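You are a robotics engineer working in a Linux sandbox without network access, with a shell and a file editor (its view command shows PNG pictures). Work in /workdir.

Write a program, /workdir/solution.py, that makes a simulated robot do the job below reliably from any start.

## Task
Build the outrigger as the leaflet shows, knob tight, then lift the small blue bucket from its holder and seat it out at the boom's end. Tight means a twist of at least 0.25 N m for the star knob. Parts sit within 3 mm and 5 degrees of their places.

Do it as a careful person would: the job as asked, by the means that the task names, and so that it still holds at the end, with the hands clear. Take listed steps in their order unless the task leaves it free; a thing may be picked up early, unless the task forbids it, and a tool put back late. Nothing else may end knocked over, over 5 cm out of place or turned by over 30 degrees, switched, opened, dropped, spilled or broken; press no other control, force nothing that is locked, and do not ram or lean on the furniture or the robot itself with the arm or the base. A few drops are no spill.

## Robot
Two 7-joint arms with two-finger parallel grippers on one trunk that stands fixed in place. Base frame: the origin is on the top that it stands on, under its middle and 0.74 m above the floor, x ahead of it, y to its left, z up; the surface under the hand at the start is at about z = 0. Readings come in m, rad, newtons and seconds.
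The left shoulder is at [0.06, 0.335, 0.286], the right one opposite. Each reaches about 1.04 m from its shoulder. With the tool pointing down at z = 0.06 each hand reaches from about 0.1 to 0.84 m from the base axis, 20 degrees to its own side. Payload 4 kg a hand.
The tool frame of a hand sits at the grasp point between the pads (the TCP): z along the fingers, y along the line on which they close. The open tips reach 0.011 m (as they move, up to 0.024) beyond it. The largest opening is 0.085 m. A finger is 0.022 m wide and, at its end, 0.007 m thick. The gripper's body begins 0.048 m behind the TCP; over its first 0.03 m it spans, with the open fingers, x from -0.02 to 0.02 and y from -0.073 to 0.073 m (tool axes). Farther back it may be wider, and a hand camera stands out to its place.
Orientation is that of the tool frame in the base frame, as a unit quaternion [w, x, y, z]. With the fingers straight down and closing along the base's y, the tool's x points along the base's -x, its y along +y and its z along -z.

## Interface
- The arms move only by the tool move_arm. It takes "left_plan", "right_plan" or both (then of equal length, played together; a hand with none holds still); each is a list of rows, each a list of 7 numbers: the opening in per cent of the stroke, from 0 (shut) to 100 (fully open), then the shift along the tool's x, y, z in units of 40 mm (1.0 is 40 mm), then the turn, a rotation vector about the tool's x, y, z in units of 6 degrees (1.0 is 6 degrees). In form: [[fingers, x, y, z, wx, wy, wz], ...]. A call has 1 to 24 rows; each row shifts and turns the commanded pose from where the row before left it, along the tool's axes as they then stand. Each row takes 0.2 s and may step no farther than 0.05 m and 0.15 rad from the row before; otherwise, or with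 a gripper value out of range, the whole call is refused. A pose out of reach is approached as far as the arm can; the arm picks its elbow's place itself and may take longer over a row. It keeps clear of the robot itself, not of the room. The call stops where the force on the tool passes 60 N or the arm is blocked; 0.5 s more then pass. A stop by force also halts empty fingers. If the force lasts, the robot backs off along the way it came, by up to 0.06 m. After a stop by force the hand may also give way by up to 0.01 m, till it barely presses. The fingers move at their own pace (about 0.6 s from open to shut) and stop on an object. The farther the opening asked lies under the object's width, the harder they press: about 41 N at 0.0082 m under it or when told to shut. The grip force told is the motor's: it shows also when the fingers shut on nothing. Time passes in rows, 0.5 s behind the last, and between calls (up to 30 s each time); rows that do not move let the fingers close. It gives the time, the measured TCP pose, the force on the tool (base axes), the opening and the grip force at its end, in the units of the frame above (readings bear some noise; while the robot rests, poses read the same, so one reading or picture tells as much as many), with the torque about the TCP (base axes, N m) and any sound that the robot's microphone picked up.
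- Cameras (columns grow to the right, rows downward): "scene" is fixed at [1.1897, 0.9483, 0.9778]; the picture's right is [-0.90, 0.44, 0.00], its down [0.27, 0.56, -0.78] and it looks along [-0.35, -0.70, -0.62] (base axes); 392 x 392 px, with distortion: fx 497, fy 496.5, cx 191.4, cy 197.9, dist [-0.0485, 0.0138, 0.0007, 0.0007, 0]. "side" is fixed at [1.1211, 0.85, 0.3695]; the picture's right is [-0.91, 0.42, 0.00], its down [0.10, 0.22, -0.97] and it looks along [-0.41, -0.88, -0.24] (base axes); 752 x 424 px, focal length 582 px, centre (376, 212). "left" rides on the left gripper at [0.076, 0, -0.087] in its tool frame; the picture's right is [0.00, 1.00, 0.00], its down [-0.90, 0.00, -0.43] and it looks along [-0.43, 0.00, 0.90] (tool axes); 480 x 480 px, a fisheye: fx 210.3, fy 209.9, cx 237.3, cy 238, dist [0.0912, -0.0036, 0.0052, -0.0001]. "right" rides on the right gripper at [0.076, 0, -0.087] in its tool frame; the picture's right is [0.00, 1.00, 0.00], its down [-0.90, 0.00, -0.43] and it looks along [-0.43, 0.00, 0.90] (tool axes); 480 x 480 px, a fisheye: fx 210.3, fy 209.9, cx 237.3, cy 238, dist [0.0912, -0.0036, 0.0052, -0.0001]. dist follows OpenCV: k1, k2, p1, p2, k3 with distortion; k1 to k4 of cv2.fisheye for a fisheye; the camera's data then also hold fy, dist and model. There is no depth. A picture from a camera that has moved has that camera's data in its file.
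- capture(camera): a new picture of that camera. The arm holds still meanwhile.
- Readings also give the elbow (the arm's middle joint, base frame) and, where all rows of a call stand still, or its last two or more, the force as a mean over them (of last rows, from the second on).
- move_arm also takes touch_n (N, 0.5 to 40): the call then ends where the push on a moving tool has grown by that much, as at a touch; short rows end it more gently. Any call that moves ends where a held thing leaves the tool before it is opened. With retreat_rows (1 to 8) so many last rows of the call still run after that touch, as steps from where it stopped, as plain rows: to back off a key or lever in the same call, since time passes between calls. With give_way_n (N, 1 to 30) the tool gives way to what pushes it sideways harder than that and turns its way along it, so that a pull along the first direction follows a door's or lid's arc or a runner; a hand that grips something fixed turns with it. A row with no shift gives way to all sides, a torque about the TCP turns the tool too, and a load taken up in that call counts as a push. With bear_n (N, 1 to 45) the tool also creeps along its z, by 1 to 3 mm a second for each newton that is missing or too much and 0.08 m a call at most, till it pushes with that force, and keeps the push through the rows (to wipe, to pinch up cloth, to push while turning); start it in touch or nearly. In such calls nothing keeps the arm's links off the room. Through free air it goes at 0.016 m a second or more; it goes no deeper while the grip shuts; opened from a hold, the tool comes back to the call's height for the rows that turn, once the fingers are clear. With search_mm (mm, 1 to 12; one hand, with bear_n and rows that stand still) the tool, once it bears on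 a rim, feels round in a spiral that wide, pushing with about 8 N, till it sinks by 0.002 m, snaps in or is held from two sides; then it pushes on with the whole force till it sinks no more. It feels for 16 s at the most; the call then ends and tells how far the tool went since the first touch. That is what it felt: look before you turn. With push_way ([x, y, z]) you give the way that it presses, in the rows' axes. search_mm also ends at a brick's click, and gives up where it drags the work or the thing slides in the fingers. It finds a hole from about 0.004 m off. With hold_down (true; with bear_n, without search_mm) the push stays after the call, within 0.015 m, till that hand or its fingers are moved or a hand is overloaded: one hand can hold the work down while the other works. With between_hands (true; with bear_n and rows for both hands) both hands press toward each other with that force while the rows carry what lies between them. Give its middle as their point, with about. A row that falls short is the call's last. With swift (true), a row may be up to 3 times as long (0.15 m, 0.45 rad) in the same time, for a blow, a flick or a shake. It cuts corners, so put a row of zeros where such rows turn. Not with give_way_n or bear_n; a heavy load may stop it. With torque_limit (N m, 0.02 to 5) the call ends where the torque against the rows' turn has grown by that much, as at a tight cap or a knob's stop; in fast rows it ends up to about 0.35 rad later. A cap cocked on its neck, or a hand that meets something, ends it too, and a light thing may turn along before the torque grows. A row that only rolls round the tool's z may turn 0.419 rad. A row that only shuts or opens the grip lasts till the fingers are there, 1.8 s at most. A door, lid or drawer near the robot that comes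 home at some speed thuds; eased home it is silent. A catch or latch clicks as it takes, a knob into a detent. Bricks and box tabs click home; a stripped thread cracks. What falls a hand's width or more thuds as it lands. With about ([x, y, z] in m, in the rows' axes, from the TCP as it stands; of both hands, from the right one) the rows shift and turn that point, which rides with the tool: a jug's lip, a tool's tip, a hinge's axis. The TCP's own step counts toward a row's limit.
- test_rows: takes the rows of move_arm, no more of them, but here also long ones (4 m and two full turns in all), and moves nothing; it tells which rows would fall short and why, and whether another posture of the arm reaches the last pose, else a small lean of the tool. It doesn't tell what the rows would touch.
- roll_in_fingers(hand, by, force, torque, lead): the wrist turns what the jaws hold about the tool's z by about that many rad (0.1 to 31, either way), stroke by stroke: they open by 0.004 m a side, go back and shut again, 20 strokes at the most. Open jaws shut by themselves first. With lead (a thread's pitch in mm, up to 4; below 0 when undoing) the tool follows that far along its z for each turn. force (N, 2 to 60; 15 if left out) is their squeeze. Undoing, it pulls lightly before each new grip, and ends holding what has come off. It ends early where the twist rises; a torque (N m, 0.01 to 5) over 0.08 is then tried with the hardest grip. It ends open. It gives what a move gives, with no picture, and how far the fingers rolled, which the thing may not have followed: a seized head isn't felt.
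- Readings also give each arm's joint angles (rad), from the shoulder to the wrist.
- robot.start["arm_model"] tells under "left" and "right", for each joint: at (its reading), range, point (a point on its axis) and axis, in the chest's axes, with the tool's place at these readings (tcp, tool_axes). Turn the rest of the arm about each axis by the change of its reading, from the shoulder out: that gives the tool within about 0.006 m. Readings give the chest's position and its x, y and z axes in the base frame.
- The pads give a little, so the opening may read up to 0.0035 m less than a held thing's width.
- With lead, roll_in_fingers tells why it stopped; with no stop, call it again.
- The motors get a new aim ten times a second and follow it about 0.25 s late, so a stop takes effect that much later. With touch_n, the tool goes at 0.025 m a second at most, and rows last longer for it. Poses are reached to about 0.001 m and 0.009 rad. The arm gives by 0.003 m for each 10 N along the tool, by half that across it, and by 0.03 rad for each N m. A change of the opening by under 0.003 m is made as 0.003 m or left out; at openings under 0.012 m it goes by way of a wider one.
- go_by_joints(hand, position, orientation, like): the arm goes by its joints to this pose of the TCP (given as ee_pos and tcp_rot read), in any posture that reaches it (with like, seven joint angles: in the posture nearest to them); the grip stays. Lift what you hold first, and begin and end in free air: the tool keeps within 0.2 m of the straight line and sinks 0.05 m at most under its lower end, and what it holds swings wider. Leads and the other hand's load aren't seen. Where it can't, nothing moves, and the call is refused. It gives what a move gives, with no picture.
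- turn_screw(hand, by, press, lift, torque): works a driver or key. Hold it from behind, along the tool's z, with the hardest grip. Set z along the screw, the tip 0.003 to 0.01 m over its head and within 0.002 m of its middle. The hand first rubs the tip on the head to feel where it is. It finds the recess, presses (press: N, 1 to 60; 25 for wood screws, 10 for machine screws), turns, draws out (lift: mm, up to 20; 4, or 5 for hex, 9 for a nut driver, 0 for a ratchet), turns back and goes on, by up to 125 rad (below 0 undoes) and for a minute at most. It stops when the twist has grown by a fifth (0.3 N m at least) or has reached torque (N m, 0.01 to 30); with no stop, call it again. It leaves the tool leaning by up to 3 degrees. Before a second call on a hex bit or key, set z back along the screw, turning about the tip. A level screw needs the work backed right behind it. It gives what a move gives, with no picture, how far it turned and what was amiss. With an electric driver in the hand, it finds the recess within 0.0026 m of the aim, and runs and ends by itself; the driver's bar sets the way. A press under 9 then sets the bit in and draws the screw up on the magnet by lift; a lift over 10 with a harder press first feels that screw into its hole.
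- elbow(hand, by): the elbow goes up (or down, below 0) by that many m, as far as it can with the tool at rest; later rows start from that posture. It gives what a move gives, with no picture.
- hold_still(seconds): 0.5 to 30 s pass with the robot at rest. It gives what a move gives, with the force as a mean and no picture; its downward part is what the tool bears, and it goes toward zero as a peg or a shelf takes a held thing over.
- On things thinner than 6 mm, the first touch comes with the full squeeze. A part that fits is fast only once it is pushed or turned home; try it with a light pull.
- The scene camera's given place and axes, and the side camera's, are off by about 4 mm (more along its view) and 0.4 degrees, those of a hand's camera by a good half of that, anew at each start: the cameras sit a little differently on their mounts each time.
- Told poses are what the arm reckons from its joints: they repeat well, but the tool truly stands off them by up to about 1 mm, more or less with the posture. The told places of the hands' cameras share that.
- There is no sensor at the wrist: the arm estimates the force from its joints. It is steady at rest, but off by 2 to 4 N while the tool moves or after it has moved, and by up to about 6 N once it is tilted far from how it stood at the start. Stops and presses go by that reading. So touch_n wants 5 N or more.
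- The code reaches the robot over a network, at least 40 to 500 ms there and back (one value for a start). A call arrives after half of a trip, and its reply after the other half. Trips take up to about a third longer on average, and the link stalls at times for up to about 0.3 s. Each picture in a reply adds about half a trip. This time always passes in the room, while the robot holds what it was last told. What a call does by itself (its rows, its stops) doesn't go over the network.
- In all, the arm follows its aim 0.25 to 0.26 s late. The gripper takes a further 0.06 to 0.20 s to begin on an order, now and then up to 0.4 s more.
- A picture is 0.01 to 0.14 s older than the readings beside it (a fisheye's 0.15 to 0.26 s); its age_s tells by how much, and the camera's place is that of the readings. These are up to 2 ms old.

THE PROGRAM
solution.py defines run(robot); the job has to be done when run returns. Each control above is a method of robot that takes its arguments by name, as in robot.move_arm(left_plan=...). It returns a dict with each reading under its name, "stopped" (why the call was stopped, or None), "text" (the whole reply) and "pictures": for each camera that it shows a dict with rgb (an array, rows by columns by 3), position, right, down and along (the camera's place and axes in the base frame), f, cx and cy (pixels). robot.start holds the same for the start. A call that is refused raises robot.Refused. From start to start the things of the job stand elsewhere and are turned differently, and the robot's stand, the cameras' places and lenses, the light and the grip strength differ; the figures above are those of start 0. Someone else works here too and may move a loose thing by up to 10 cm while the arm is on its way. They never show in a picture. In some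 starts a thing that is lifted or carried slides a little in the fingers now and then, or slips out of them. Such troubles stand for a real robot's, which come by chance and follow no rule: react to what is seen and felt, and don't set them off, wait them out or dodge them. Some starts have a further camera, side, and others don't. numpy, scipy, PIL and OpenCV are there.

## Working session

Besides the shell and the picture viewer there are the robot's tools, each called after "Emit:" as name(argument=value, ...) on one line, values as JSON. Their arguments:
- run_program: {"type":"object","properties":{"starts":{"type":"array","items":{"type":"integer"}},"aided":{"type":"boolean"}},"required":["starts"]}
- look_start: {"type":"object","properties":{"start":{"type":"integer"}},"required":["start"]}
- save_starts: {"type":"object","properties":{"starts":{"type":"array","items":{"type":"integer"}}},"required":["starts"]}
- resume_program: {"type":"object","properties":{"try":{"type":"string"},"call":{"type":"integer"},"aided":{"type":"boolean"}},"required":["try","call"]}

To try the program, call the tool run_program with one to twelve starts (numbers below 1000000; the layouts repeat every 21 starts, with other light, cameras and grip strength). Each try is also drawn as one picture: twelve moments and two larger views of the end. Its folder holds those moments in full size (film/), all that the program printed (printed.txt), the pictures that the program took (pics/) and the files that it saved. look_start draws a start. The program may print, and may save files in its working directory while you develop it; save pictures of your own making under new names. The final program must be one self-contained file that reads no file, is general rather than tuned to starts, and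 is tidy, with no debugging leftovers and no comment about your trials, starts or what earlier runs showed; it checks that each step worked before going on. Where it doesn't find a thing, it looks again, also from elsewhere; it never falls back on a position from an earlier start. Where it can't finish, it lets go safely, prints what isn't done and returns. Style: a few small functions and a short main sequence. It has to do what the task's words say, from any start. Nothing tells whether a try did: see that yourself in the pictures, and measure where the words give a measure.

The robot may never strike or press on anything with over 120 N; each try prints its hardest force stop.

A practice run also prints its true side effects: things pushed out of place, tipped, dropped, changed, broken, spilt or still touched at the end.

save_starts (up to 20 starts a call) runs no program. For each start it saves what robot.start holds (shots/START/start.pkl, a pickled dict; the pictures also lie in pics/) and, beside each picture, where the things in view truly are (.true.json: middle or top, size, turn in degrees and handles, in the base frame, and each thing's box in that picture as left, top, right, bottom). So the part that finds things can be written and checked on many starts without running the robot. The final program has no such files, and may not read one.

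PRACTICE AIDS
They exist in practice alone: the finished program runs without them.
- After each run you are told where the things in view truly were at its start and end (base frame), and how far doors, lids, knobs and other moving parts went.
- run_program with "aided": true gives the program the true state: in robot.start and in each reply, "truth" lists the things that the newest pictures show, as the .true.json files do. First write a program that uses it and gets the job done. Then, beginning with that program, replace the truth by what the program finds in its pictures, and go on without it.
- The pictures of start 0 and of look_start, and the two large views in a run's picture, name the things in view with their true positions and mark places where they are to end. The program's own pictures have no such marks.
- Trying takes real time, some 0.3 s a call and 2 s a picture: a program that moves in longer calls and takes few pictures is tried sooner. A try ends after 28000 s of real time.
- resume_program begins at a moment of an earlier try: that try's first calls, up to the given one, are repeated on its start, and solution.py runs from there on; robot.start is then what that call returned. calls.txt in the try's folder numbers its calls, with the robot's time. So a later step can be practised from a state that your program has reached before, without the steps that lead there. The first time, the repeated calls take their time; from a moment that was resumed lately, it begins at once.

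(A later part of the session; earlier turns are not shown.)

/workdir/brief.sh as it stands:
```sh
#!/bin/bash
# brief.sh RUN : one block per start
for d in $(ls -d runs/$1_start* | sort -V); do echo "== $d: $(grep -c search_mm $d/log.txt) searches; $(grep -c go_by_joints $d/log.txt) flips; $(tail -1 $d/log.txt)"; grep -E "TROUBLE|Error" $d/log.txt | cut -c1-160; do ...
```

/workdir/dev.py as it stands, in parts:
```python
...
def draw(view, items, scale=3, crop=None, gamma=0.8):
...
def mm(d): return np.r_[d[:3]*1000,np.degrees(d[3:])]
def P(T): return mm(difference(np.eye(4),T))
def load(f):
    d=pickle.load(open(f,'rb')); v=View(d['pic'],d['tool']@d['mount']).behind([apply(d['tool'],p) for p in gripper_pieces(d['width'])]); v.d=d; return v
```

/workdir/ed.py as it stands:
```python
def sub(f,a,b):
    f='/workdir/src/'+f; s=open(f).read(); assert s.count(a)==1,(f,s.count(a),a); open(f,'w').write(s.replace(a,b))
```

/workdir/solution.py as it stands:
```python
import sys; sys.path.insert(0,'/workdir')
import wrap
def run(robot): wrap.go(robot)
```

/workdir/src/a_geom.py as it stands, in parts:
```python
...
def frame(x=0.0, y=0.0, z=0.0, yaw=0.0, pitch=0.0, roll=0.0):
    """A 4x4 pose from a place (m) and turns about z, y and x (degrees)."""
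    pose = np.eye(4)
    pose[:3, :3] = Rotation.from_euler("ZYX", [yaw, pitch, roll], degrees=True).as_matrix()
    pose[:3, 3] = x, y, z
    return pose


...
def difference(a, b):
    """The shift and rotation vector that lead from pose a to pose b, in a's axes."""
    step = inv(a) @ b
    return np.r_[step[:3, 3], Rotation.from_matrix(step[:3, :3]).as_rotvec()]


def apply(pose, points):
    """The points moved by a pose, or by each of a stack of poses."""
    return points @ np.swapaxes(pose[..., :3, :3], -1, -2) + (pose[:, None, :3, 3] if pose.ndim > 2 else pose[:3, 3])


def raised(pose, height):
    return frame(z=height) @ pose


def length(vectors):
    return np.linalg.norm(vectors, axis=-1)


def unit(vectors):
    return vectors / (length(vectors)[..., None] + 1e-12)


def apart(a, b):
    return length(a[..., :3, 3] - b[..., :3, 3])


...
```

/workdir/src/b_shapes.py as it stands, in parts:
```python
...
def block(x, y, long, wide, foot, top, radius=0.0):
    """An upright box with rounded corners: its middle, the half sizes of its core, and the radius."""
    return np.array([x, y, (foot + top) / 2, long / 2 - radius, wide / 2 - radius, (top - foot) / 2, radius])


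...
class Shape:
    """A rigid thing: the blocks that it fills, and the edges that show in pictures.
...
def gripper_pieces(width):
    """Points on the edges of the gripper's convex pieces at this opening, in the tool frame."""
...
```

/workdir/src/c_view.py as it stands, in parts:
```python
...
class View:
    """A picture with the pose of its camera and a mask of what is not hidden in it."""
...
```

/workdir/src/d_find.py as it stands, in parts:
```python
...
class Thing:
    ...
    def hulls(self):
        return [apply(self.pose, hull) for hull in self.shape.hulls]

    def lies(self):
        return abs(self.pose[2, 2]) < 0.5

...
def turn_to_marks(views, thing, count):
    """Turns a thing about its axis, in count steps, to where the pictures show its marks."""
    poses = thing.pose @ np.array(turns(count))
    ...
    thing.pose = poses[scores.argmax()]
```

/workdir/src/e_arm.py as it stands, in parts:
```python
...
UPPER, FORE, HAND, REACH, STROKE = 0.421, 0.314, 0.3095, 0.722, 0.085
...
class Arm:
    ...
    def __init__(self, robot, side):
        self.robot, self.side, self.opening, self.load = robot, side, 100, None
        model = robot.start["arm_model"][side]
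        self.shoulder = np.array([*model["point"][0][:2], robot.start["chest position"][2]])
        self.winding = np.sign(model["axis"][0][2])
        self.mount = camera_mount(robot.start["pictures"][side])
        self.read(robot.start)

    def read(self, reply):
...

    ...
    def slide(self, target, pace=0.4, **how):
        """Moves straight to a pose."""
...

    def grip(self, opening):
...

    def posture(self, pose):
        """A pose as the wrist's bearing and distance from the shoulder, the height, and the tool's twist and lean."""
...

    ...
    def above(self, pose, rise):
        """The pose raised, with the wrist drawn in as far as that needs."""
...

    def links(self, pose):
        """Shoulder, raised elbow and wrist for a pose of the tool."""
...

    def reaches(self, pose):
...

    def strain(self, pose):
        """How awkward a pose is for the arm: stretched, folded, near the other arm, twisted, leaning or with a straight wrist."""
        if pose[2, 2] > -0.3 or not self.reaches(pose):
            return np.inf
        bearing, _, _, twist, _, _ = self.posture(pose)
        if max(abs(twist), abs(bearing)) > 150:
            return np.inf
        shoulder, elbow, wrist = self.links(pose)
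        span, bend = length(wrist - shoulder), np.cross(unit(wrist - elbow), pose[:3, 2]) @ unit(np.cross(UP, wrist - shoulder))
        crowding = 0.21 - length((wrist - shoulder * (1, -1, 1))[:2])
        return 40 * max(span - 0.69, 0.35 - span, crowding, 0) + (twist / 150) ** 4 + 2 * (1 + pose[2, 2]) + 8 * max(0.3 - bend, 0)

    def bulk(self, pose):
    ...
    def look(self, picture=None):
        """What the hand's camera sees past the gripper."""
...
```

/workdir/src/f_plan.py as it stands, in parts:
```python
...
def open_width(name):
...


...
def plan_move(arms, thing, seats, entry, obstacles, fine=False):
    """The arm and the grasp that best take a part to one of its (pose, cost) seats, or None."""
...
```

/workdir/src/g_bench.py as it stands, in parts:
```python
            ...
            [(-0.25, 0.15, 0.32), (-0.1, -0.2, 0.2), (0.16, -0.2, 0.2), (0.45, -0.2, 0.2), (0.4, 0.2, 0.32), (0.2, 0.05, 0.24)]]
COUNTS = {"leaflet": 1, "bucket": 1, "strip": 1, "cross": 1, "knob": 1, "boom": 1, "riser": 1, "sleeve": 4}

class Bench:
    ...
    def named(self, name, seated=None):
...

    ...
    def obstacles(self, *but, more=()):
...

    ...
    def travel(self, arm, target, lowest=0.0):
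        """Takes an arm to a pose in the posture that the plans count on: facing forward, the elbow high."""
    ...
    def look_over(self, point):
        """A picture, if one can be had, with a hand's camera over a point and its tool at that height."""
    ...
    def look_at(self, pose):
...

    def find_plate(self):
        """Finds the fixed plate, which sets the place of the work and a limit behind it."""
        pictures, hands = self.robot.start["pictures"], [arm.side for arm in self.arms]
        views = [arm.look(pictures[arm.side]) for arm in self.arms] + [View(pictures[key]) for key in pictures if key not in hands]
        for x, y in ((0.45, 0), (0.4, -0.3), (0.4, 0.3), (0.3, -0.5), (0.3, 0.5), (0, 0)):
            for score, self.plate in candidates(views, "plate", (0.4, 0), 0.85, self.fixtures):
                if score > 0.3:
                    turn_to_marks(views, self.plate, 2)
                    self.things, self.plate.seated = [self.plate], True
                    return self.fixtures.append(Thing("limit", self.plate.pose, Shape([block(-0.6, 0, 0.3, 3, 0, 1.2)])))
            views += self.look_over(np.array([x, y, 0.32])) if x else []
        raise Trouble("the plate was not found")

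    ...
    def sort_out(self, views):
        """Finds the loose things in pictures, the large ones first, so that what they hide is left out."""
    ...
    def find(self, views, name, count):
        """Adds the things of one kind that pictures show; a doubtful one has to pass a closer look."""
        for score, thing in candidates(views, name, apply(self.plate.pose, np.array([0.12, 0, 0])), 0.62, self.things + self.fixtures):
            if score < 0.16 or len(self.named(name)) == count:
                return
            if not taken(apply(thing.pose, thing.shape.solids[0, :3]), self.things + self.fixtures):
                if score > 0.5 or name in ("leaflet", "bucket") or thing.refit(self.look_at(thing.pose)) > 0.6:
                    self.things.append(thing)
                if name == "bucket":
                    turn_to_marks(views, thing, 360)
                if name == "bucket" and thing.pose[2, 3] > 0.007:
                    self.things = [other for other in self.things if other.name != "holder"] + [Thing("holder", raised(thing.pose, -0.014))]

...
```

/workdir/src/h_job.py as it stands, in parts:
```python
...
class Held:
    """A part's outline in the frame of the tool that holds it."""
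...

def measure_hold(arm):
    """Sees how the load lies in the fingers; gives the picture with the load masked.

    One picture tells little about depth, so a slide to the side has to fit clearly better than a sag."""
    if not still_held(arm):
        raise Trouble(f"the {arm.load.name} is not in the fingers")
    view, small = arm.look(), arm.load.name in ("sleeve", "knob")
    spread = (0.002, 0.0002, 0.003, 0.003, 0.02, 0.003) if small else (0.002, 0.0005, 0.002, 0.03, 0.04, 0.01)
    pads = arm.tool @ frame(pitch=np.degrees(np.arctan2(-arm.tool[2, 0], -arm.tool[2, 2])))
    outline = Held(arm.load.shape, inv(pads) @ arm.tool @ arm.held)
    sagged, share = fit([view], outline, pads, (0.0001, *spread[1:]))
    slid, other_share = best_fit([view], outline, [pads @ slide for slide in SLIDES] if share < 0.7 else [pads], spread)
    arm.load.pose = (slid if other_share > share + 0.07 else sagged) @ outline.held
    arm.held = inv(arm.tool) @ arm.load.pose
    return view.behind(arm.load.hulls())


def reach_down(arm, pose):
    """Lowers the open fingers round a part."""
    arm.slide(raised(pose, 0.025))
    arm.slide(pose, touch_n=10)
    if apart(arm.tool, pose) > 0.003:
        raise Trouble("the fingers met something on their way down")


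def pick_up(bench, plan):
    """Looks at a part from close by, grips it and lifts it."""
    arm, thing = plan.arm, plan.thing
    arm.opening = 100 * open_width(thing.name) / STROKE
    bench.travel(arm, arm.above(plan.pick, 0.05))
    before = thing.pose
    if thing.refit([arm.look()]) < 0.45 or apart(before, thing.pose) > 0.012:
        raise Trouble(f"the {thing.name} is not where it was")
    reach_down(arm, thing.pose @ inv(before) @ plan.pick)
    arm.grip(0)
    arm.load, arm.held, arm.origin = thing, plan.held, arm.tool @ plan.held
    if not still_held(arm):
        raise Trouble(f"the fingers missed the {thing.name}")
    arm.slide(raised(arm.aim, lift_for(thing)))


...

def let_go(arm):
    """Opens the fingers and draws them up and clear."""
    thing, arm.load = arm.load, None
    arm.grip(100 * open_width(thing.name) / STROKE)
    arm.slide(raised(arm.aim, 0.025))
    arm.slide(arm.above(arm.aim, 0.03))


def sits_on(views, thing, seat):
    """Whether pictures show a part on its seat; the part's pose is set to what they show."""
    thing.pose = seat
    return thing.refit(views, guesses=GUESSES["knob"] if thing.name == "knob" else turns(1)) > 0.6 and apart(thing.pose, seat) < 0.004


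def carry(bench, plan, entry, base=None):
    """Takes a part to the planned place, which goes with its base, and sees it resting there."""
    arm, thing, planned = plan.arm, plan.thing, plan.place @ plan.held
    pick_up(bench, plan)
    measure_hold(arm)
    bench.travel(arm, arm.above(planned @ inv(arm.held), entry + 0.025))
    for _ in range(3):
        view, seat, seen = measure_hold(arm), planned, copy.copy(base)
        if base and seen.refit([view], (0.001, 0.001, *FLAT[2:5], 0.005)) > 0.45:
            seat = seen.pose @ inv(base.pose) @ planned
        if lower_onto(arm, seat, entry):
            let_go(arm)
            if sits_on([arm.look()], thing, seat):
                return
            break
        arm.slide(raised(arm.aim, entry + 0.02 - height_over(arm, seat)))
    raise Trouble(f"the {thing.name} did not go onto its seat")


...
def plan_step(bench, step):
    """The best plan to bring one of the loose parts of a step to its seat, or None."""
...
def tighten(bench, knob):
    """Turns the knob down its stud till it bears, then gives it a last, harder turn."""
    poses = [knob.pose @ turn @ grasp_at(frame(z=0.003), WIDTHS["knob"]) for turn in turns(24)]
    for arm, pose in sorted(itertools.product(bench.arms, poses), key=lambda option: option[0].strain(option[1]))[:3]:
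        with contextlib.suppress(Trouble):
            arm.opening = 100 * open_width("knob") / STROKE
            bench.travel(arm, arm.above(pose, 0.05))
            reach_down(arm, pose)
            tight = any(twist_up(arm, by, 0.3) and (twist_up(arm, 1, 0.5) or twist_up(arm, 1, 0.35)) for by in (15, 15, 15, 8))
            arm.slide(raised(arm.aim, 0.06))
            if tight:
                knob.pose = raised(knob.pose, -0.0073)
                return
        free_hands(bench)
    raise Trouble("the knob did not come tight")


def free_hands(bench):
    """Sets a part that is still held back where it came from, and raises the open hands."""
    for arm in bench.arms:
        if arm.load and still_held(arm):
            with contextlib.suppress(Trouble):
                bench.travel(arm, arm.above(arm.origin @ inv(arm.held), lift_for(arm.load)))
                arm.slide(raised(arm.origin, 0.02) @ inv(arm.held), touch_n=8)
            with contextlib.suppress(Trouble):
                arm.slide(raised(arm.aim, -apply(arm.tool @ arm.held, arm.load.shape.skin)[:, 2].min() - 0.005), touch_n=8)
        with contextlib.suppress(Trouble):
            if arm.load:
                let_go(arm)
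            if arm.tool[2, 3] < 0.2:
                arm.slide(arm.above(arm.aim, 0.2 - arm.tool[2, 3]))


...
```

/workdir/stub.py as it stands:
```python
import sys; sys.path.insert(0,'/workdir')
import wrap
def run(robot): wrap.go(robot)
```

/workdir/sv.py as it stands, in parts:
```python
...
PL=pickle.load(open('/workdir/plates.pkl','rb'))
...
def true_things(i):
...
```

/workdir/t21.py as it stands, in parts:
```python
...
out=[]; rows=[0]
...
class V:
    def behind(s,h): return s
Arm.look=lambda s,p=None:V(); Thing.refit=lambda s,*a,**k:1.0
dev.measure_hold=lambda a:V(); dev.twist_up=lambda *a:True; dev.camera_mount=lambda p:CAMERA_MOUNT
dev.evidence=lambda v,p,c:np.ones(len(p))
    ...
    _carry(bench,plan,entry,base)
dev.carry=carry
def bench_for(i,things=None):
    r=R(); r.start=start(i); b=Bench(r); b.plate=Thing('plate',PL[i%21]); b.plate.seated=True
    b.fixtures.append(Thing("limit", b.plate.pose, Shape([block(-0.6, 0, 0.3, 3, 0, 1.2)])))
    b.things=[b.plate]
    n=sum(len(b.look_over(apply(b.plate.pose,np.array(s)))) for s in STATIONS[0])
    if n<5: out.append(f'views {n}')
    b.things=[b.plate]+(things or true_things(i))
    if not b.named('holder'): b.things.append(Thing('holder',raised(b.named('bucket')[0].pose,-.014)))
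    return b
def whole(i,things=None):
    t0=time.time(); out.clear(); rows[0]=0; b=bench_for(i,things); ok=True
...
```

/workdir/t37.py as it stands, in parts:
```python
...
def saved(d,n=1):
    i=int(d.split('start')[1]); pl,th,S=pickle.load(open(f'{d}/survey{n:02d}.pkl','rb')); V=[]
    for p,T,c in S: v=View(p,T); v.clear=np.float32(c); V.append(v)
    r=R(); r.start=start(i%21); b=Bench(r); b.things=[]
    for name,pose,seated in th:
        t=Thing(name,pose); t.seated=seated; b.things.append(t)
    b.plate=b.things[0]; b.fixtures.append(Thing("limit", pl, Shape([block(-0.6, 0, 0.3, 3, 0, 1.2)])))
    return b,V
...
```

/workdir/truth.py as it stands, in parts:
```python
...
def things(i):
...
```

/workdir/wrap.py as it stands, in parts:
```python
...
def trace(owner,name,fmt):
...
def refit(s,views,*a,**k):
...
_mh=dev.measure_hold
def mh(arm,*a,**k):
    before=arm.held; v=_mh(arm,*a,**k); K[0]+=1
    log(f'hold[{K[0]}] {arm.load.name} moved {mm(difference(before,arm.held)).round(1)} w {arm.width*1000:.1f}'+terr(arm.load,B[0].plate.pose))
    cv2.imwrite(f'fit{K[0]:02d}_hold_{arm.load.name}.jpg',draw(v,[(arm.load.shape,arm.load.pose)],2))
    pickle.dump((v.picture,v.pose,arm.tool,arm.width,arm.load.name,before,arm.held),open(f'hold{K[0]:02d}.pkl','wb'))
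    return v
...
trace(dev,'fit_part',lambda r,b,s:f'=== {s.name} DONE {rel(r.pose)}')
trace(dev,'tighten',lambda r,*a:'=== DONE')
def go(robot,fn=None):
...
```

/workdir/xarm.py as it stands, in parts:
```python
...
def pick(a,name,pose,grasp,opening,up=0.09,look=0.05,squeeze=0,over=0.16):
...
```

```bash
cd /workdir && cp -r src old/src_028 && cat > e1.py <<'EOF'
from ed import sub
# shunned poses and the mast
sub('e_arm.py','''        self.robot, self.side, self.opening, self.load = robot, side, 100, None
''','''        self.robot, self.side, self.opening, self.load, self.shunned = robot, side, 100, None, []
''')
sub('e_arm.py','''        """How awkward a pose is for the arm: stretched, folded, near the other arm, twisted, leaning or with a straight wrist."""
        if pose[2, 2] > -0.3 or not self.reaches(pose):
            return np.inf
        bearing, _, _, twist, _, _ = self.posture(pose)
        if max(abs(twist), abs(bearing)) > 150:
            return np.inf
        shoulder, elbow, wrist = self.links(pose)
        span, bend = length(wrist - shoulder), np.cross(unit(wrist - elbow), pose[:3, 2]) @ unit(np.cross(UP, wrist - shoulder))
        crowding = 0.21 - length((wrist - shoulder * (1, -1, 1))[:2])
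        return 40 * max(span - 0.69, 0.35 - span, crowding, 0) + (twist / 150) ** 4 + 2 * (1 + pose[2, 2]) + 8 * max(0.3 - bend, 0)
''','''        """How awkward a pose is: stretched, folded, crowded, twisted, leaning, with a straight wrist, or tried in vain."""
        if pose[2, 2] > -0.3 or not self.reaches(pose):
            return np.inf
        bearing, _, _, twist, _, _ = self.posture(pose)
        if abs(twist) > 150 or not -100 < bearing * np.sign(self.shoulder[1]) < 150:
            return np.inf
        shoulder, elbow, wrist = self.links(pose)
        span, bend = length(wrist - shoulder), np.cross(unit(wrist - elbow), pose[:3, 2]) @ unit(np.cross(UP, wrist - shoulder))
        crowding = 0.21 - length((wrist - shoulder * (1, -1, 1))[:2])
        failures = sum(apart(pose, other) < 0.02 and length(difference(pose, other)[3:]) < 0.3 for other in self.shunned)
        return (40 * max(span - 0.69, 0.35 - span, crowding, 0) + (twist / 150) ** 4 + 2 * (1 + pose[2, 2])
                + 8 * max(0.3 - bend, 0) + 0.6 * failures)
''')
# table edge, lying sleeves, bucket look
sub('g_bench.py','''COUNTS = {''','''# Out of bounds, in the plate's frame: the wall behind it and what lies beyond the table's edge.
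LIMITS = Shape([block(-0.6, 0, 0.3, 3, 0, 1.2), block(0, -1.27, 3, 2, -0.1, 0)])
COUNTS = {''')
sub('g_bench.py','''Thing("limit", self.plate.pose, Shape([block(-0.6, 0, 0.3, 3, 0, 1.2)]))''','''Thing("limits", self.plate.pose, LIMITS)''')
sub('g_bench.py','which sets the place of the work and a limit behind it.','which sets the place of the work and its limits.')
sub('g_bench.py','''                if score > 0.5 or name in ("leaflet", "bucket") or thing.refit(self.look_at(thing.pose)) > 0.6:
                    self.things.append(thing)
                if name == "bucket":
                    turn_to_marks(views, thing, 360)
''','''                sure = name in ("leaflet", "bucket") or score > 0.5 and not thing.lies()
                if sure or thing.refit(self.look_at(thing.pose)) > 0.6:
                    self.things.append(thing)
                if name == "bucket":
                    turn_to_marks(views + self.look_over(thing.pose[:3, 3] + 0.3 * UP), thing, 360)
''')
# holding
sub('h_job.py','''def measure_hold(arm):''','''def measure_hold(bench, arm):''')
sub('h_job.py','''    view, small = arm.look(), arm.load.name in ("sleeve", "knob")
''','''    view = arm.look().behind([hull for thing in bench.named(arm.load.name) if thing is not arm.load for hull in thing.hulls()])
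    small = arm.load.name in ("sleeve", "knob")
''')
sub('h_job.py','''def reach_down(arm, pose):''','''def hover(bench, arm, name, pose):
    """Brings a hand over a grasp, opened for that part."""
    arm.opening = arm.wide = 100 * open_width(name) / STROKE
    bench.travel(arm, arm.above(pose, 0.05))


def reach_down(arm, pose):''')
sub('h_job.py','''    arm.opening = 100 * open_width(thing.name) / STROKE
    bench.travel(arm, arm.above(plan.pick, 0.05))
''','''    hover(bench, arm, thing.name, plan.pick)
''')
sub('h_job.py','''    thing, arm.load = arm.load, None
    arm.grip(100 * open_width(thing.name) / STROKE)
''','''    arm.load = None
    arm.grip(arm.wide)
''')
sub('h_job.py','''def sits_on(views, thing, seat):''','''def settle(bench, boom):
    """Presses the boom down between its studs, on which it may have wedged, and sideways against both to square it."""
    middle = Thing("boom", boom.pose @ frame(-0.07, 0, 0.0045))
    plan = plan_move(bench.arms, middle, [(middle.pose, 0)], 0.02, bench.obstacles(boom))
    if plan:
        hover(bench, plan.arm, "boom", plan.pick)
        reach_down(plan.arm, plan.pick)
        plan.arm.grip(0)
        plan.arm.slide(raised(plan.arm.aim, -0.0045), touch_n=10)
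        plan.arm.slide(frame(*0.002 * boom.pose[:3, 1]) @ plan.arm.aim)
        let_go(plan.arm)
    return plan and plan.arm


def sits_on(views, thing, seat):''')
sub('h_job.py','''    pick_up(bench, plan)
    measure_hold(arm)
''','''    arm.shunned += [plan.pick, plan.place]
    pick_up(bench, plan)
    measure_hold(bench, arm)
''')
sub('h_job.py','measure_hold(arm), planned','measure_hold(bench, arm), planned')
sub('h_job.py','''            let_go(arm)
            if sits_on([arm.look()], thing, seat):
                return
''','''            let_go(arm)
            thing.pose = seat
            nearest = base and thing.name == "boom" and settle(bench, thing) or arm
            if sits_on([nearest.look()], thing, seat):
                return arm.shunned.clear()
''')
sub('h_job.py','''            arm.opening = 100 * open_width("knob") / STROKE
            bench.travel(arm, arm.above(pose, 0.05))
''','''            hover(bench, arm, "knob", pose)
''')
sub('h_job.py','''            if arm.load:
                let_go(arm)
''','''            if arm.opening == 0:
                let_go(arm)
''')
EOF
python3 e1.py && sed -i 's/def mh(arm,\*a,\*\*k):/def mh(bench,arm):/; s/v=_mh(arm,\*a,\*\*k)/v=_mh(bench,arm)/' wrap.py && sed -i 's/dev.measure_hold=lambda a:V()/dev.measure_hold=lambda b,a:V()/; s/Thing("limit", b.plate.pose, Shape(\[block(-0.6, 0, 0.3, 3, 0, 1.2)\]))/Thing("limits", b.plate.pose, LIMITS)/' t21.py && sed -i 's/Thing("limit", pl, Shape(\[block(-0.6, 0, 0.3, 3, 0, 1.2)\]))/Thing("limits", pl, LIMITS)/' t37.py && cat >> t21.py <<'EOF'
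EOF
python3 - <<'EOF'
s=open('/workdir/t21.py').read()
s=s.replace("dev.carry=carry\n","""dev.carry=carry
_settle=dev.settle
def settle(b,t):
    _pm=dev.plan_move; L=[]
    def pm(*a,**k):
        p=_pm(*a,**k); L.append(p); return p
    dev.plan_move=pm; r=_settle(b,t); dev.plan_move=_pm; p=L[-1]
    out.append('NOSETTLE' if not p else f"settle:{p.arm.side[0]} c{p.cost:.1f} t{np.degrees(np.arccos(min(1,-p.pick[2,2]))):.0f} r{abs(np.degrees(np.arcsin(p.pick[2,1]))):.0f}")
    return r
dev.settle=settle
""")
open('/workdir/t21.py','w').write(s)
s=open('/workdir/wrap.py').read()
s=s.replace("trace(dev,'tighten'","trace(dev,'settle',lambda r,*a:f'{r and r.side}')\ntrace(dev,'tighten'")
open('/workdir/wrap.py','w').write(s)
EOF
cat > t40.py <<'EOF'
from sv import *
import dev
pic,pose,tool,w,name,before,held=pickle.load(open('runs/028_start10/hold23.pkl','rb'))
class A: pass
for mask in (0,1):
    a=A(); a.tool=tool; a.width=w; a.held=before; a.load=Thing('sleeve',tool@before)
    a.look=lambda:View(pic,pose).behind([apply(tool,p) for p in gripper_pieces(w)])
    b=A(); T=[t for t in true_things(10) if t.name=='sleeve' and length(apply(inv(PL[10]),t.pose[:3,3])[:2]-(.259,.013))>.02]; b.named=lambda n:T if mask else []
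    measure_hold(b,a); print(mm(difference(before,a.held)).round(1))
EOF
python3 t40.py; bash all21.sh
```

```text
[-2.3 -2.9 -9.1  4.2 -3.5 -0. ]
[ 0.  0.  0.  0. -0.  0.]
0 rise:r c0.8 | boom:r c1.8 t15 | settle:r c0.4 t0 r0 | knob:r c0.3 t10 | cros:l c0.0 | slee:l c0.0 | slee:l c0.3 t10 | slee:l c1.1 t20 | slee:r c1.4 t30 | buck:r c0.4 (8s, 1399 rows)
1 slee>TABLE:r c0.1 | rise:r c0.1 | boom:l c0.2 | settle:l c0.0 t0 r0 | knob:r c0.7 t20 | cros:r c0.0 | slee:l c0.0 | slee:l c0.0 | slee:l c0.0 | slee:r c1.8 t30 | buck:r c0.3 (9s, 1870 rows)
2 rise:l c0.0 | slee>TABLE:l c0.0 | boom:l c0.2 | settle:l c0.0 t0 r0 | knob:l c4.4 t50 | cros:r c0.0 | slee:r c0.0 | slee:l c0.0 | slee:l c0.0 | slee:l c0.7 t15 | buck:r c0.3 (9s, 1716 rows)
3 rise:r c0.1 | boom:r c6.3 t12 r7 | settle:r c0.4 t0 r0 | knob:r c0.6 t10 | slee>TABLE:l c0.0 | cros:l c0.0 | slee:l c0.0 | slee:l c0.0 | slee:l c0.3 t10 | slee:r c0.3 t10 | buck:r c0.4 (7s, 1541 rows)
4 rise:r c0.1 | boom:r c1.0 t15 | settle:l c0.0 t0 r0 | knob:r c0.0 | cros:r c0.0 | slee:r c0.0 | slee:l c0.0 | slee:l c0.0 | slee:l c0.0 | buck:r c0.2 (8s, 1737 rows)
5 rise:l c0.1 | boom:r c0.7 | settle:l c0.1 t0 r0 | knob:r c0.5 t15 | cros:l c0.0 | slee:r c0.0 | slee:r c0.0 | slee:r c0.0 | slee:l c1.5 t30 | buck:l c1.3 t17 (7s, 1578 rows)
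6 rise:r c0.4 t10 | boom:r c5.5 r9 | settle:r c0.4 t0 r0 | knob:r c0.7 t20 | slee>TABLE:l c0.0 | cros:l c0.0 | slee:l c0.0 | slee:r c0.0 | slee:l c0.3 t10 | slee:l c5.2 t37 r12 | buck:r c0.4 (9s, 1645 rows)
7 rise:r c0.1 | slee>TABLE:l c0.0 | boom:r c4.3 t17 r7 | settle:r c0.4 t0 r0 | knob:r c2.0 | slee>TABLE:r c0.0 | cros:l c0.0 | slee:l c0.0 | slee:r c0.0 | slee:r c0.3 t10 | slee:r c2.6 t10 | buck:r c0.4 (10s, 1686 rows)
8 slee>TABLE:r c0.2 | rise:r c0.1 | boom:r c0.4 | settle:r c0.2 t0 r0 | knob:r c0.0 | cros:r c0.0 | slee:r c0.0 | slee:r c0.0 | slee:r c0.4 t10 | slee:r c0.8 t20 | buck:r c0.4 (7s, 1520 rows)
9 slee>TABLE:r c0.0 | rise:l c0.0 | slee>TABLE:r c0.0 | boom:l c0.2 | settle:l c0.0 t0 r0 | knob:r c0.3 t10 | cros:r c0.0 | slee:l c0.0 | slee:l c0.0 | slee:r c0.0 | slee:l c0.0 | buck:r c0.2 (9s, 1985 rows)
10 rise:l c1.1 | boom:r c1.2 t15 | settle:l c0.6 t0 r0 | knob:l c1.2 t20 | slee>TABLE:r c0.7 | cros:r c0.2 | slee:r c0.0 | slee:r c0.0 | slee:r c0.1 | slee:l c0.3 t10 | buck:r c2.8 (9s, 1716 rows)
11 rise:l c0.0 | slee>TABLE:l c0.0 | boom:l c0.2 | settle:l c0.0 t0 r0 | knob:r c1.3 t20 | cros:r c0.0 | slee:r c0.0 | slee:l c0.0 | slee:r c0.0 | slee:r c0.3 t10 | buck:r c0.2 (9s, 1782 rows)
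12 rise:l c0.0 | cros>TABLE:r c0.0 | boom:r c0.5 | settle:l c0.0 t0 r0 | knob:r c0.3 t10 | cros:r c0.0 | slee:r c0.0 | slee:l c0.0 | slee:r c0.0 | slee:r c1.1 t20 | buck:r c0.2 (9s, 1858 rows)
13 rise:r c0.8 | boom:r c6.5 t17 r9 | settle:r c0.4 t0 r0 | knob:r c0.0 | slee>TABLE:r c0.0 | cros:l c0.0 | slee:r c0.0 | slee:r c0.3 t10 | slee:l c0.0 | slee:r c0.6 t10 | buck:r c0.1 (7s, 1582 rows)
14 rise:l c0.0 | boom:l c1.5 t10 | settle:l c0.0 t0 r0 | knob:r c0.7 t20 | cros:r c0.0 | slee:l c0.0 | slee:l c0.0 | slee:r c0.3 | slee:r c0.3 t10 | buck:r c0.2 (8s, 1609 rows)
15 rise:l c0.2 | boom:r c0.8 | settle:l c0.8 t0 r0 | knob:l c0.0 | cros:r c0.9 t20 | slee:r c0.0 | slee:r c0.0 | slee:r c0.0 | slee:r c0.0 | buck:l c0.3 (8s, 1533 rows)
16 slee>TABLE:r c0.0 | rise:l c0.0 | cros>TABLE:r c0.0 | slee>TABLE:r c0.0 | boom:l c0.2 | settle:l c0.0 t0 r0 | knob:l c0.7 t20 | cros:r c0.0 | slee:r c0.0 | slee:l c0.0 | slee:l c0.0 | slee:l c0.0 | buck:r c0.3 (11s, 2118 rows)
17 rise:r c0.1 | cros>TABLE:l c0.0 | boom:r c4.5 t17 r7 | settle:r c0.4 t0 r0 | knob:r c0.3 t10 | cros:l c0.0 | slee:r c0.3 t10 | slee:l c0.3 t10 | slee:l c0.0 | slee:l c1.3 t30 | buck:r c0.4 (7s, 1574 rows)
18 slee>TABLE:r c0.1 | rise:r c0.2 | slee>TABLE:l c0.0 | boom:r c6.9 t17 r9 | settle:r c0.4 t0 r0 | knob:r c0.3 t10 | cros:l c0.0 | slee:r c0.1 | slee:l c0.3 t10 | slee:l c0.0 | slee:r c0.7 t20 | buck:r c0.4 (8s, 1671 rows)
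19 rise:l c0.0 | boom:l c0.2 | settle:l c0.0 t0 r0 | knob:r c0.3 t10 | cros:r c0.0 | slee:r c0.3 t10 | slee:l c0.5 t15 | slee:r c1.0 | slee:r c2.0 t30 | buck:r c0.3 (11s, 1639 rows)
20 rise:r c0.1 | boom:r c7.5 t13 r9 | settle:r c0.4 t0 r0 | knob:r c0.3 t10 | slee>TABLE:l c0.0 | cros:l c0.0 | slee:l c0.3 t10 | slee:l c0.3 t10 | slee:l c0.0 | slee:l c0.6 | buck:r c0.4 (8s, 1508 rows)
```

```bash
cd /workdir && cat >> t40.py <<'EOF'
v=a.look().behind([h for t in T for h in t.hulls()])
cv2.imwrite('v/a.png',draw(v,[('sleeve',tool@before)]+[('sleeve',t.pose) for t in T],2))
print(fit([v],Held(SHAPES['sleeve'],before),tool,(0.0001, 0.0002, 0.003, 0.003, 0.02, 0.003))[1],[P(inv(PL[10])@t.pose)[:3] for t in T])
EOF
python3 t40.py; cat > t39.py <<'EOF'
from t37 import *
b,V=saved('runs/028_start10',4); b.look_at=b.look_over=lambda p:[]; b.sort_out(V); print([(t.name,t.seated) for t in b.things])
for k in range(6):
    plan=plan_step(b,STEPS[-1]); arm=plan.arm; print(arm.side,arm.posture(plan.pick),arm.posture(plan.place),round(plan.cost,2),P(inv(b.plate.pose)@plan.place@plan.held)[5].round())
    arm.shunned+=[plan.pick,plan.place]
EOF
python3 t39.py
```

```text
[-2.3 -2.9 -9.1  4.2 -3.5 -0. ]
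[ 0.  0.  0.  0. -0.  0.]
0.7083333333333334 [array([ 98.37, -77.83,   0.48]), array([253.94,  58.66,   0.27]), array([246.34, -68.36,   0.36])]
[('plate', True), ('boom', True), ('riser', True), ('knob', True), ('cross', True), ('sleeve', True), ('sleeve', True), ('sleeve', True), ('sleeve', True), ('leaflet', False), ('bucket', False), ('holder', False), ('strip', False)]
right [  81.74    0.25    0.15 -129.51    0.     -8.5 ] [ 23.52   0.55   0.2  -63.32  -0.    -8.5 ] 2.87 0.0
right [84.96  0.29  0.15 29.54 14.83  8.8 ] [27.99  0.55  0.2  94.48 14.83  8.79] 3.26 0.0
right [  71.91    0.25    0.15 -101.94   14.83   -8.79] [ 21.09   0.58   0.2  -43.16  14.83  -8.79] 3.22 -0.0
right [  82.09    0.27    0.15 -148.36   -9.89   -8.63] [ 25.13   0.55   0.2  -83.44  -9.89  -8.63] 3.29 0.0
left [-82.54   0.45   0.15  14.77   0.    -8.5 ] [-42.49   0.62   0.2   27.69  -0.    -8.5 ] 3.73 45.0
left [-79.82   0.43   0.15  49.78  14.83  -8.79] [-40.97   0.6    0.2   63.9   14.83  -8.8 ] 3.73 45.0
```

View /workdir/v/a.png

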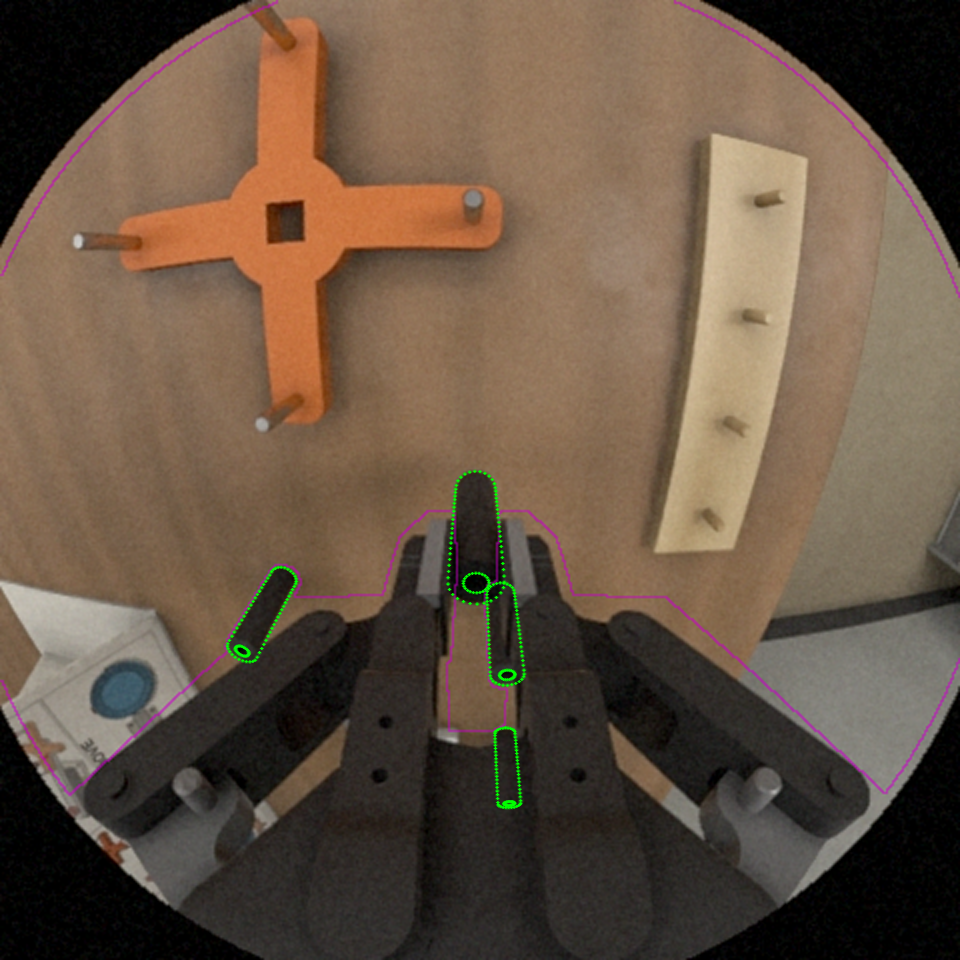

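```bash
cd /workdir && cp stub.py solution.py
```

```text
(no output)
```

Emit:
run_program(starts=[10,13,15,16,17,18], aided=true)

```text
start 10: the program ran to its end; ended at 700 s after 223 calls; force stops 0; side effects: none; picture: runs/029_start10/film.png
truly, at the start (base frame, m): riser block middle [0.242, -0.289, 0.016], turned 0.0 degrees; boom middle [0.389, -0.401, 0.013], turned -3.0 degrees; carrier cross middle [0.718, -0.185, 0.024], turned 88.0 degrees; small bucket middle [0.005, -0.163, 0.082], turned -7.0 degrees; guide sleeve middle [0.379, -0.283, 0.029], turned 172.0 degrees; guide sleeve middle [0.54, -0.191, 0.029], turned -33.0 degrees; guide sleeve middle [0.535, -0.147, 0.029], turned -40.0 degrees; guide sleeve middle [0.527, -0.274, 0.029], turned 131.0 degrees; star knob middle [0.17, -0.392, 0.009], turned 106.0 degrees; outrigger leaflet middle [0.29, 0.065, 0.133], turned -2.0 degrees; peg strip middle [0.66, -0.38, 0.013], turned 0.0 degrees
truly, at the end (base frame, m): riser block middle [0.281, -0.206, 0.028], turned 0.0 degrees; boom middle [0.349, -0.206, 0.056], turned 0.0 degrees; carrier cross middle [0.484, -0.206, 0.08], turned 180.0 degrees; small bucket middle [0.485, -0.206, 0.138], turned 2.0 degrees; guide sleeve middle [0.558, -0.206, 0.099], turned 166.0 degrees; guide sleeve middle [0.485, -0.132, 0.099], turned -41.0 degrees; guide sleeve middle [0.484, -0.28, 0.099], turned -21.0 degrees; guide sleeve middle [0.411, -0.205, 0.099], turned 149.0 degrees; star knob middle [0.235, -0.205, 0.065], turned 6.0 degrees; small bucket handle middle [0.487, -0.26, 0.165], turned to -25.0 degrees (shut -25.0, open 205.0); outrigger leaflet middle [0.29, 0.065, 0.133], turned -2.0 degrees; peg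 strip middle [0.66, -0.38, 0.013], turned 0.0 degrees; teal t-shirt middle [0.374, 0.528, 0.026], its own corners (two of the hem, then the upper outer ends) [[0.351, 0.543, 0.001], [0.388, 0.521, 0.039], [0.302, 0.587, 0.003], [0.444, 0.588, 0.001]], the middle of its top edge [0.255, 0.456, 0.008], 20% lying open
truly, parts that move: small bucket handle turns from -25 (shut) to 205 (open) degrees: -25 at the start, -25 to -25 on the way, -25 at the end
Looking again: the knob is not where it was.
The outrigger is built, the knob is tight and the bucket is seated.

start 13: the program ran to its end; ended at 684 s after 199 calls; force stops 0; side effects: none; picture: runs/029_start13/film.png
truly, at the start (base frame, m): riser block middle [0.634, -0.075, 0.016], turned -40.0 degrees; boom middle [0.826, -0.167, 0.013], turned 86.0 degrees; carrier cross middle [0.613, 0.303, 0.024], turned -107.0 degrees; small bucket middle [0.717, -0.488, 0.082], turned 54.0 degrees; guide sleeve middle [0.744, -0.149, 0.029], turned 148.0 degrees; guide sleeve middle [0.743, -0.034, 0.029], turned -169.0 degrees; guide sleeve middle [0.51, 0.126, 0.029], turned 110.0 degrees; guide sleeve middle [0.611, 0.048, 0.029], turned 154.0 degrees; star knob middle [0.734, -0.285, 0.009], turned -52.0 degrees; outrigger leaflet middle [0.385, -0.213, 0.133], turned 103.0 degrees; calculator middle [0.31, 0.35, 0.01], turned 104.0 degrees
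truly, at the end (base frame, m): riser block middle [0.606, -0.221, 0.028], turned -90.0 degrees; boom middle [0.606, -0.151, 0.056], turned 90.0 degrees; carrier cross middle [0.606, -0.016, 0.08], turned -90.0 degrees; small bucket middle [0.605, -0.015, 0.138], turned -80.0 degrees; guide sleeve middle [0.606, -0.09, 0.099], turned 157.0 degrees; guide sleeve middle [0.68, -0.015, 0.099], turned -158.0 degrees; guide sleeve middle [0.605, 0.058, 0.099], turned 101.0 degrees; guide sleeve middle [0.532, -0.016, 0.099], turned -164.0 degrees; star knob middle [0.605, -0.265, 0.065], turned -91.0 degrees; small bucket handle middle [0.552, -0.024, 0.165], turned to -25.0 degrees (shut -25.0, open 205.0); peg strip middle [0.78, 0.16, 0.013], turned 90.0 degrees; calculator middle [0.31, 0.35, 0.01], turned 104.0 degrees; outrigger leaflet middle [0.385, -0.213, 0.133], turned 103.0 degrees
truly, parts that move: small bucket handle turns from -25 (shut) to 205 (open) degrees: -25 at the start, -25 to -25 on the way, -25 at the end; light switch rocker turns from -7 (shut) to 7 (open) degrees: 7 at the start, 7 to 7 on the way, 7 at the end
The outrigger is built, the knob is tight and the bucket is seated.

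start 15: the program ran to its end; ended at 1025 s after 352 calls; force stops 0; side effects: none; picture: runs/029_start15/film.png
truly, at the start (base frame, m): riser block middle [0.544, -0.163, 0.016], turned -92.0 degrees; boom middle [0.396, -0.378, 0.013], turned 1.0 degrees; carrier cross middle [0.837, -0.115, 0.024], turned 97.0 degrees; small bucket middle [0.107, -0.181, 0.082], turned 2.0 degrees; guide sleeve middle [0.679, -0.21, 0.029], turned 170.0 degrees; guide sleeve middle [0.436, -0.259, 0.029], turned -32.0 degrees; guide sleeve middle [0.671, -0.123, 0.029], turned 82.0 degrees; guide sleeve middle [0.721, -0.388, 0.029], turned -156.0 degrees; star knob middle [0.366, -0.234, 0.009], turned 156.0 degrees; outrigger leaflet middle [0.466, 0.098, 0.133], turned 16.0 degrees; small bucket handle middle [0.109, -0.235, 0.109], turned to -25.0 degrees (shut -25.0, open 205.0); small bucket holder middle [0.107, -0.181, 0.03], turned 2.0 degrees
truly, at the end (base frame, m): riser block middle [0.429, -0.234, 0.048], turned -51.0 degrees; boom middle [0.396, -0.378, 0.013], turned 1.0 degrees; carrier cross middle [0.837, -0.115, 0.024], turned 97.0 degrees; small bucket middle [0.107, -0.181, 0.082], turned 2.0 degrees; guide sleeve middle [0.679, -0.21, 0.029], turned 170.0 degrees; guide sleeve middle [0.398, -0.272, 0.008], turned 130.0 degrees; guide sleeve middle [0.671, -0.123, 0.029], turned 82.0 degrees; guide sleeve middle [0.721, -0.388, 0.029], turned -156.0 degrees; star knob middle [0.366, -0.234, 0.009], turned 156.0 degrees; peg strip middle [0.71, -0.33, 0.013], turned 0.0 degrees; outrigger leaflet middle [0.466, 0.098, 0.133], turned 16.0 degrees; small bucket handle middle [0.109, -0.235, 0.109], turned to -25.0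 degrees (shut -25.0, open 205.0)
truly, parts that move: small bucket handle turns from -25 (shut) to 205 (open) degrees: -25 at the start, -25 to -25 on the way, -25 at the end
Looking again: the held thing left the tool.
Looking again: no riser was found.
Looking again: no riser was found.
Looking again: no riser was found.
Looking again: no riser was found.
Stopped: no riser was found. Not done: riser, boom, knob, cross, sleeve, sleeve, sleeve, sleeve, bucket.

start 16: the program ran to its end; ended at 945 s after 287 calls; force stops 0; side effects: none; picture: runs/029_start16/film.png
truly, at the start (base frame, m): riser block middle [0.595, -0.013, 0.016], turned 132.0 degrees; boom middle [0.577, 0.108, 0.013], turned 134.0 degrees; carrier cross middle [0.337, 0.133, 0.024], turned -126.0 degrees; small bucket middle [0.7, -0.266, 0.082], turned 125.0 degrees; guide sleeve middle [0.436, 0.058, 0.029], turned 69.0 degrees; guide sleeve middle [0.551, -0.075, 0.041], turned 133.0 degrees; guide sleeve middle [0.494, 0.058, 0.029], turned 35.0 degrees; guide sleeve middle [0.525, 0.243, 0.029], turned -140.0 degrees; star knob middle [0.754, -0.016, 0.009], turned -17.0 degrees; outrigger leaflet middle [0.255, -0.158, 0.133], turned 132.0 degrees; peg strip middle [0.368, 0.311, 0.013], turned 135.0 degrees; small bucket handle middle [0.745, -0.235, 0.109], turned to -25.0 degrees (shut -25.0, open 205.0); small bucket holder middle [0.7, -0.266, 0.03], turned 125.0 degrees
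truly, at the end (base frame, m): riser block middle [0.513, -0.082, 0.028], turned 135.0 degrees; boom middle [0.464, -0.032, 0.056], turned 135.0 degrees; carrier cross middle [0.368, 0.064, 0.08], turned 135.0 degrees; small bucket middle [0.37, 0.065, 0.138], turned 137.0 degrees; guide sleeve middle [0.316, 0.116, 0.099], turned 14.0 degrees; guide sleeve middle [0.421, 0.012, 0.099], turned 86.0 degrees; guide sleeve middle [0.316, 0.011, 0.099], turned 11.0 degrees; guide sleeve middle [0.421, 0.117, 0.099], turned -165.0 degrees; star knob middle [0.544, -0.113, 0.065], turned -57.0 degrees; small bucket handle middle [0.407, 0.105, 0.165], turned to -25.0 degrees (shut -25.0, open 205.0); outrigger leaflet middle [0.255, -0.158, 0.133], turned 132.0 degrees; peg strip middle [0.368, 0.311, 0.013], turned 135.0 degrees
truly, parts that move: small bucket handle turns from -25 (shut) to 205 (open) degrees: -25 at the start, -25 to -25 on the way, -25 at the end; light switch rocker turns from -7 (shut) to 7 (open) degrees: 7 at the start, 7 to 7 on the way, 7 at the end
Looking again: the held thing left the tool.
The outrigger is built, the knob is tight and the bucket is seated.

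start 17: the program ran to its end; ended at 412 s after 176 calls; force stops 0; side effects: none; picture: runs/029_start17/film.png
truly, at the start (base frame, m): riser block middle [0.698, -0.269, 0.016], turned 80.0 degrees; boom middle [0.802, -0.221, 0.013], turned 86.0 degrees; carrier cross middle [0.649, 0.032, 0.024], turned -88.0 degrees; small bucket middle [0.592, -0.493, 0.082], turned 103.0 degrees; guide sleeve middle [0.725, -0.099, 0.029], turned 35.0 degrees; guide sleeve middle [0.809, -0.016, 0.029], turned 27.0 degrees; guide sleeve middle [0.571, 0.185, 0.029], turned 102.0 degrees; guide sleeve middle [0.649, 0.246, 0.029], turned 10.0 degrees; star knob middle [0.758, -0.489, 0.009], turned 5.0 degrees; outrigger leaflet middle [0.319, -0.247, 0.133], turned 103.0 degrees; small bucket handle middle [0.645, -0.481, 0.109], turned to -25.0 degrees (shut -25.0, open 205.0); small bucket holder middle [0.592, -0.493, 0.03], turned 103.0 degrees; calculator middle [0.31, 0.35, 0.01], turned 104.0 degrees
truly, at the end (base frame, m): riser block middle [0.603, -0.219, 0.074], turned 91.0 degrees; boom middle [0.802, -0.221, 0.013], turned 86.0 degrees; carrier cross middle [0.649, 0.032, 0.024], turned -88.0 degrees; small bucket middle [0.592, -0.493, 0.082], turned 103.0 degrees; guide sleeve middle [0.725, -0.099, 0.029], turned 35.0 degrees; guide sleeve middle [0.809, -0.016, 0.029], turned 27.0 degrees; guide sleeve middle [0.571, 0.185, 0.029], turned 102.0 degrees; guide sleeve middle [0.649, 0.246, 0.029], turned 10.0 degrees; star knob middle [0.758, -0.489, 0.009], turned 5.0 degrees; small bucket handle middle [0.645, -0.481, 0.109], turned to -25.0 degrees (shut -25.0, open 205.0); small bucket holder middle [0.592, -0.493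, 0.03], turned 103.0 degrees; light switch rocker middle [0.65, -0.785, 0.453], turned to 7.0 degrees (shut -7.0, open 7.0); outrigger leaflet middle [0.319, -0.247, 0.133], turned 103.0 degrees; mug middle [0.31, -0.66, 0.048], turned -70.0 degrees
truly, parts that move: small bucket handle turns from -25 (shut) to 205 (open) degrees: -25 at the start, -25 to -25 on the way, -25 at the end; light switch rocker turns from -7 (shut) to 7 (open) degrees: 7 at the start, 7 to 7 on the way, 7 at the end
Looking again: the held thing left the tool.
Looking again: no riser was found.
Looking again: no riser was found.
Looking again: no riser was found.
Looking again: no riser was found.
Stopped: no riser was found. Not done: riser, boom, knob, cross, sleeve, sleeve, sleeve, sleeve, bucket.

start 18: the program ran to its end; ended at 872 s after 273 calls; force stops 0; side effects: none; picture: runs/029_start18/film.png
truly, at the start (base frame, m): riser block middle [0.707, -0.232, 0.016], turned 94.0 degrees; boom middle [0.82, -0.14, 0.013], turned 91.0 degrees; carrier cross middle [0.62, 0.27, 0.024], turned -131.0 degrees; small bucket middle [0.557, -0.485, 0.082], turned 103.0 degrees; guide sleeve middle [0.597, -0.207, 0.041], turned -93.0 degrees; guide sleeve middle [0.792, 0.324, 0.029], turned 103.0 degrees; guide sleeve middle [0.629, -0.003, 0.029], turned 154.0 degrees; guide sleeve middle [0.757, -0.025, 0.029], turned 5.0 degrees; star knob middle [0.764, -0.444, 0.009], turned -125.0 degrees; outrigger leaflet middle [0.428, -0.144, 0.133], turned 82.0 degrees; calculator middle [0.31, 0.35, 0.01], turned 104.0 degrees; small bucket handle middle [0.61, -0.473, 0.109], turned to -25.0 degrees (shut -25.0, open 205.0); peg strip middle [0.78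, 0.16, 0.013], turned 90.0 degrees
truly, at the end (base frame, m): riser block middle [0.605, -0.221, 0.028], turned 91.0 degrees; boom middle [0.605, -0.149, 0.056], turned 90.0 degrees; carrier cross middle [0.605, -0.014, 0.08], turned -89.0 degrees; small bucket middle [0.607, -0.014, 0.138], turned 91.0 degrees; guide sleeve middle [0.531, -0.015, 0.099], turned -173.0 degrees; guide sleeve middle [0.607, -0.088, 0.099], turned 64.0 degrees; guide sleeve middle [0.604, 0.059, 0.099], turned 175.0 degrees; guide sleeve middle [0.68, -0.014, 0.099], turned 15.0 degrees; star knob middle [0.605, -0.265, 0.065], turned -134.0 degrees; small bucket handle middle [0.661, -0.013, 0.165], turned to -25.0 degrees (shut -25.0, open 205.0); outrigger leaflet middle [0.431, -0.139, 0.133], turned 82.0 degrees; calculator middle [0.31, 0.35, 0.01], turned 104.0 degrees; peg strip middle [0.78, 0.16, 0.013], turned 90.0 degrees
truly, parts that move: small bucket handle turns from -25 (shut) to 205 (open) degrees: -25 at the start, -25 to -25 on the way, -25 at the end; light switch rocker turns from -7 (shut) to 7 (open) degrees: 7 at the start, 7 to 7 on the way, 7 at the end
Looking again: the boom did not go onto its seat.
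The outrigger is built, the knob is tight and the bucket is seated.
```

```bash
cd /workdir && ./brief.sh 029
```

```text
== runs/029_start10: 0 searches; 0 flips; END calls 223 t 700 wall 555
fit_part TROUBLE the knob is not where it was
== runs/029_start13: 4 searches; 0 flips; END calls 199 t 683 wall 522
== runs/029_start15: 0 searches; 1 flips; END calls 352 t 1024 wall 684
fit_part TROUBLE the held thing left the tool
fit_part TROUBLE no riser was found
fit_part TROUBLE no riser was found
fit_part TROUBLE no riser was found
fit_part TROUBLE no riser was found
fit_part TROUBLE no riser was found
== runs/029_start16: 2 searches; 0 flips; END calls 287 t 944 wall 682
set_aside TROUBLE the held thing left the tool
fit_part TROUBLE the held thing left the tool
== runs/029_start17: 0 searches; 0 flips; END calls 176 t 412 wall 348
fit_part TROUBLE the held thing left the tool
fit_part TROUBLE no riser was found
fit_part TROUBLE no riser was found
fit_part TROUBLE no riser was found
fit_part TROUBLE no riser was found
fit_part TROUBLE no riser was found
== runs/029_start18: 9 searches; 1 flips; END calls 273 t 872 wall 706
fit_part TROUBLE the boom did not go onto its seat
```

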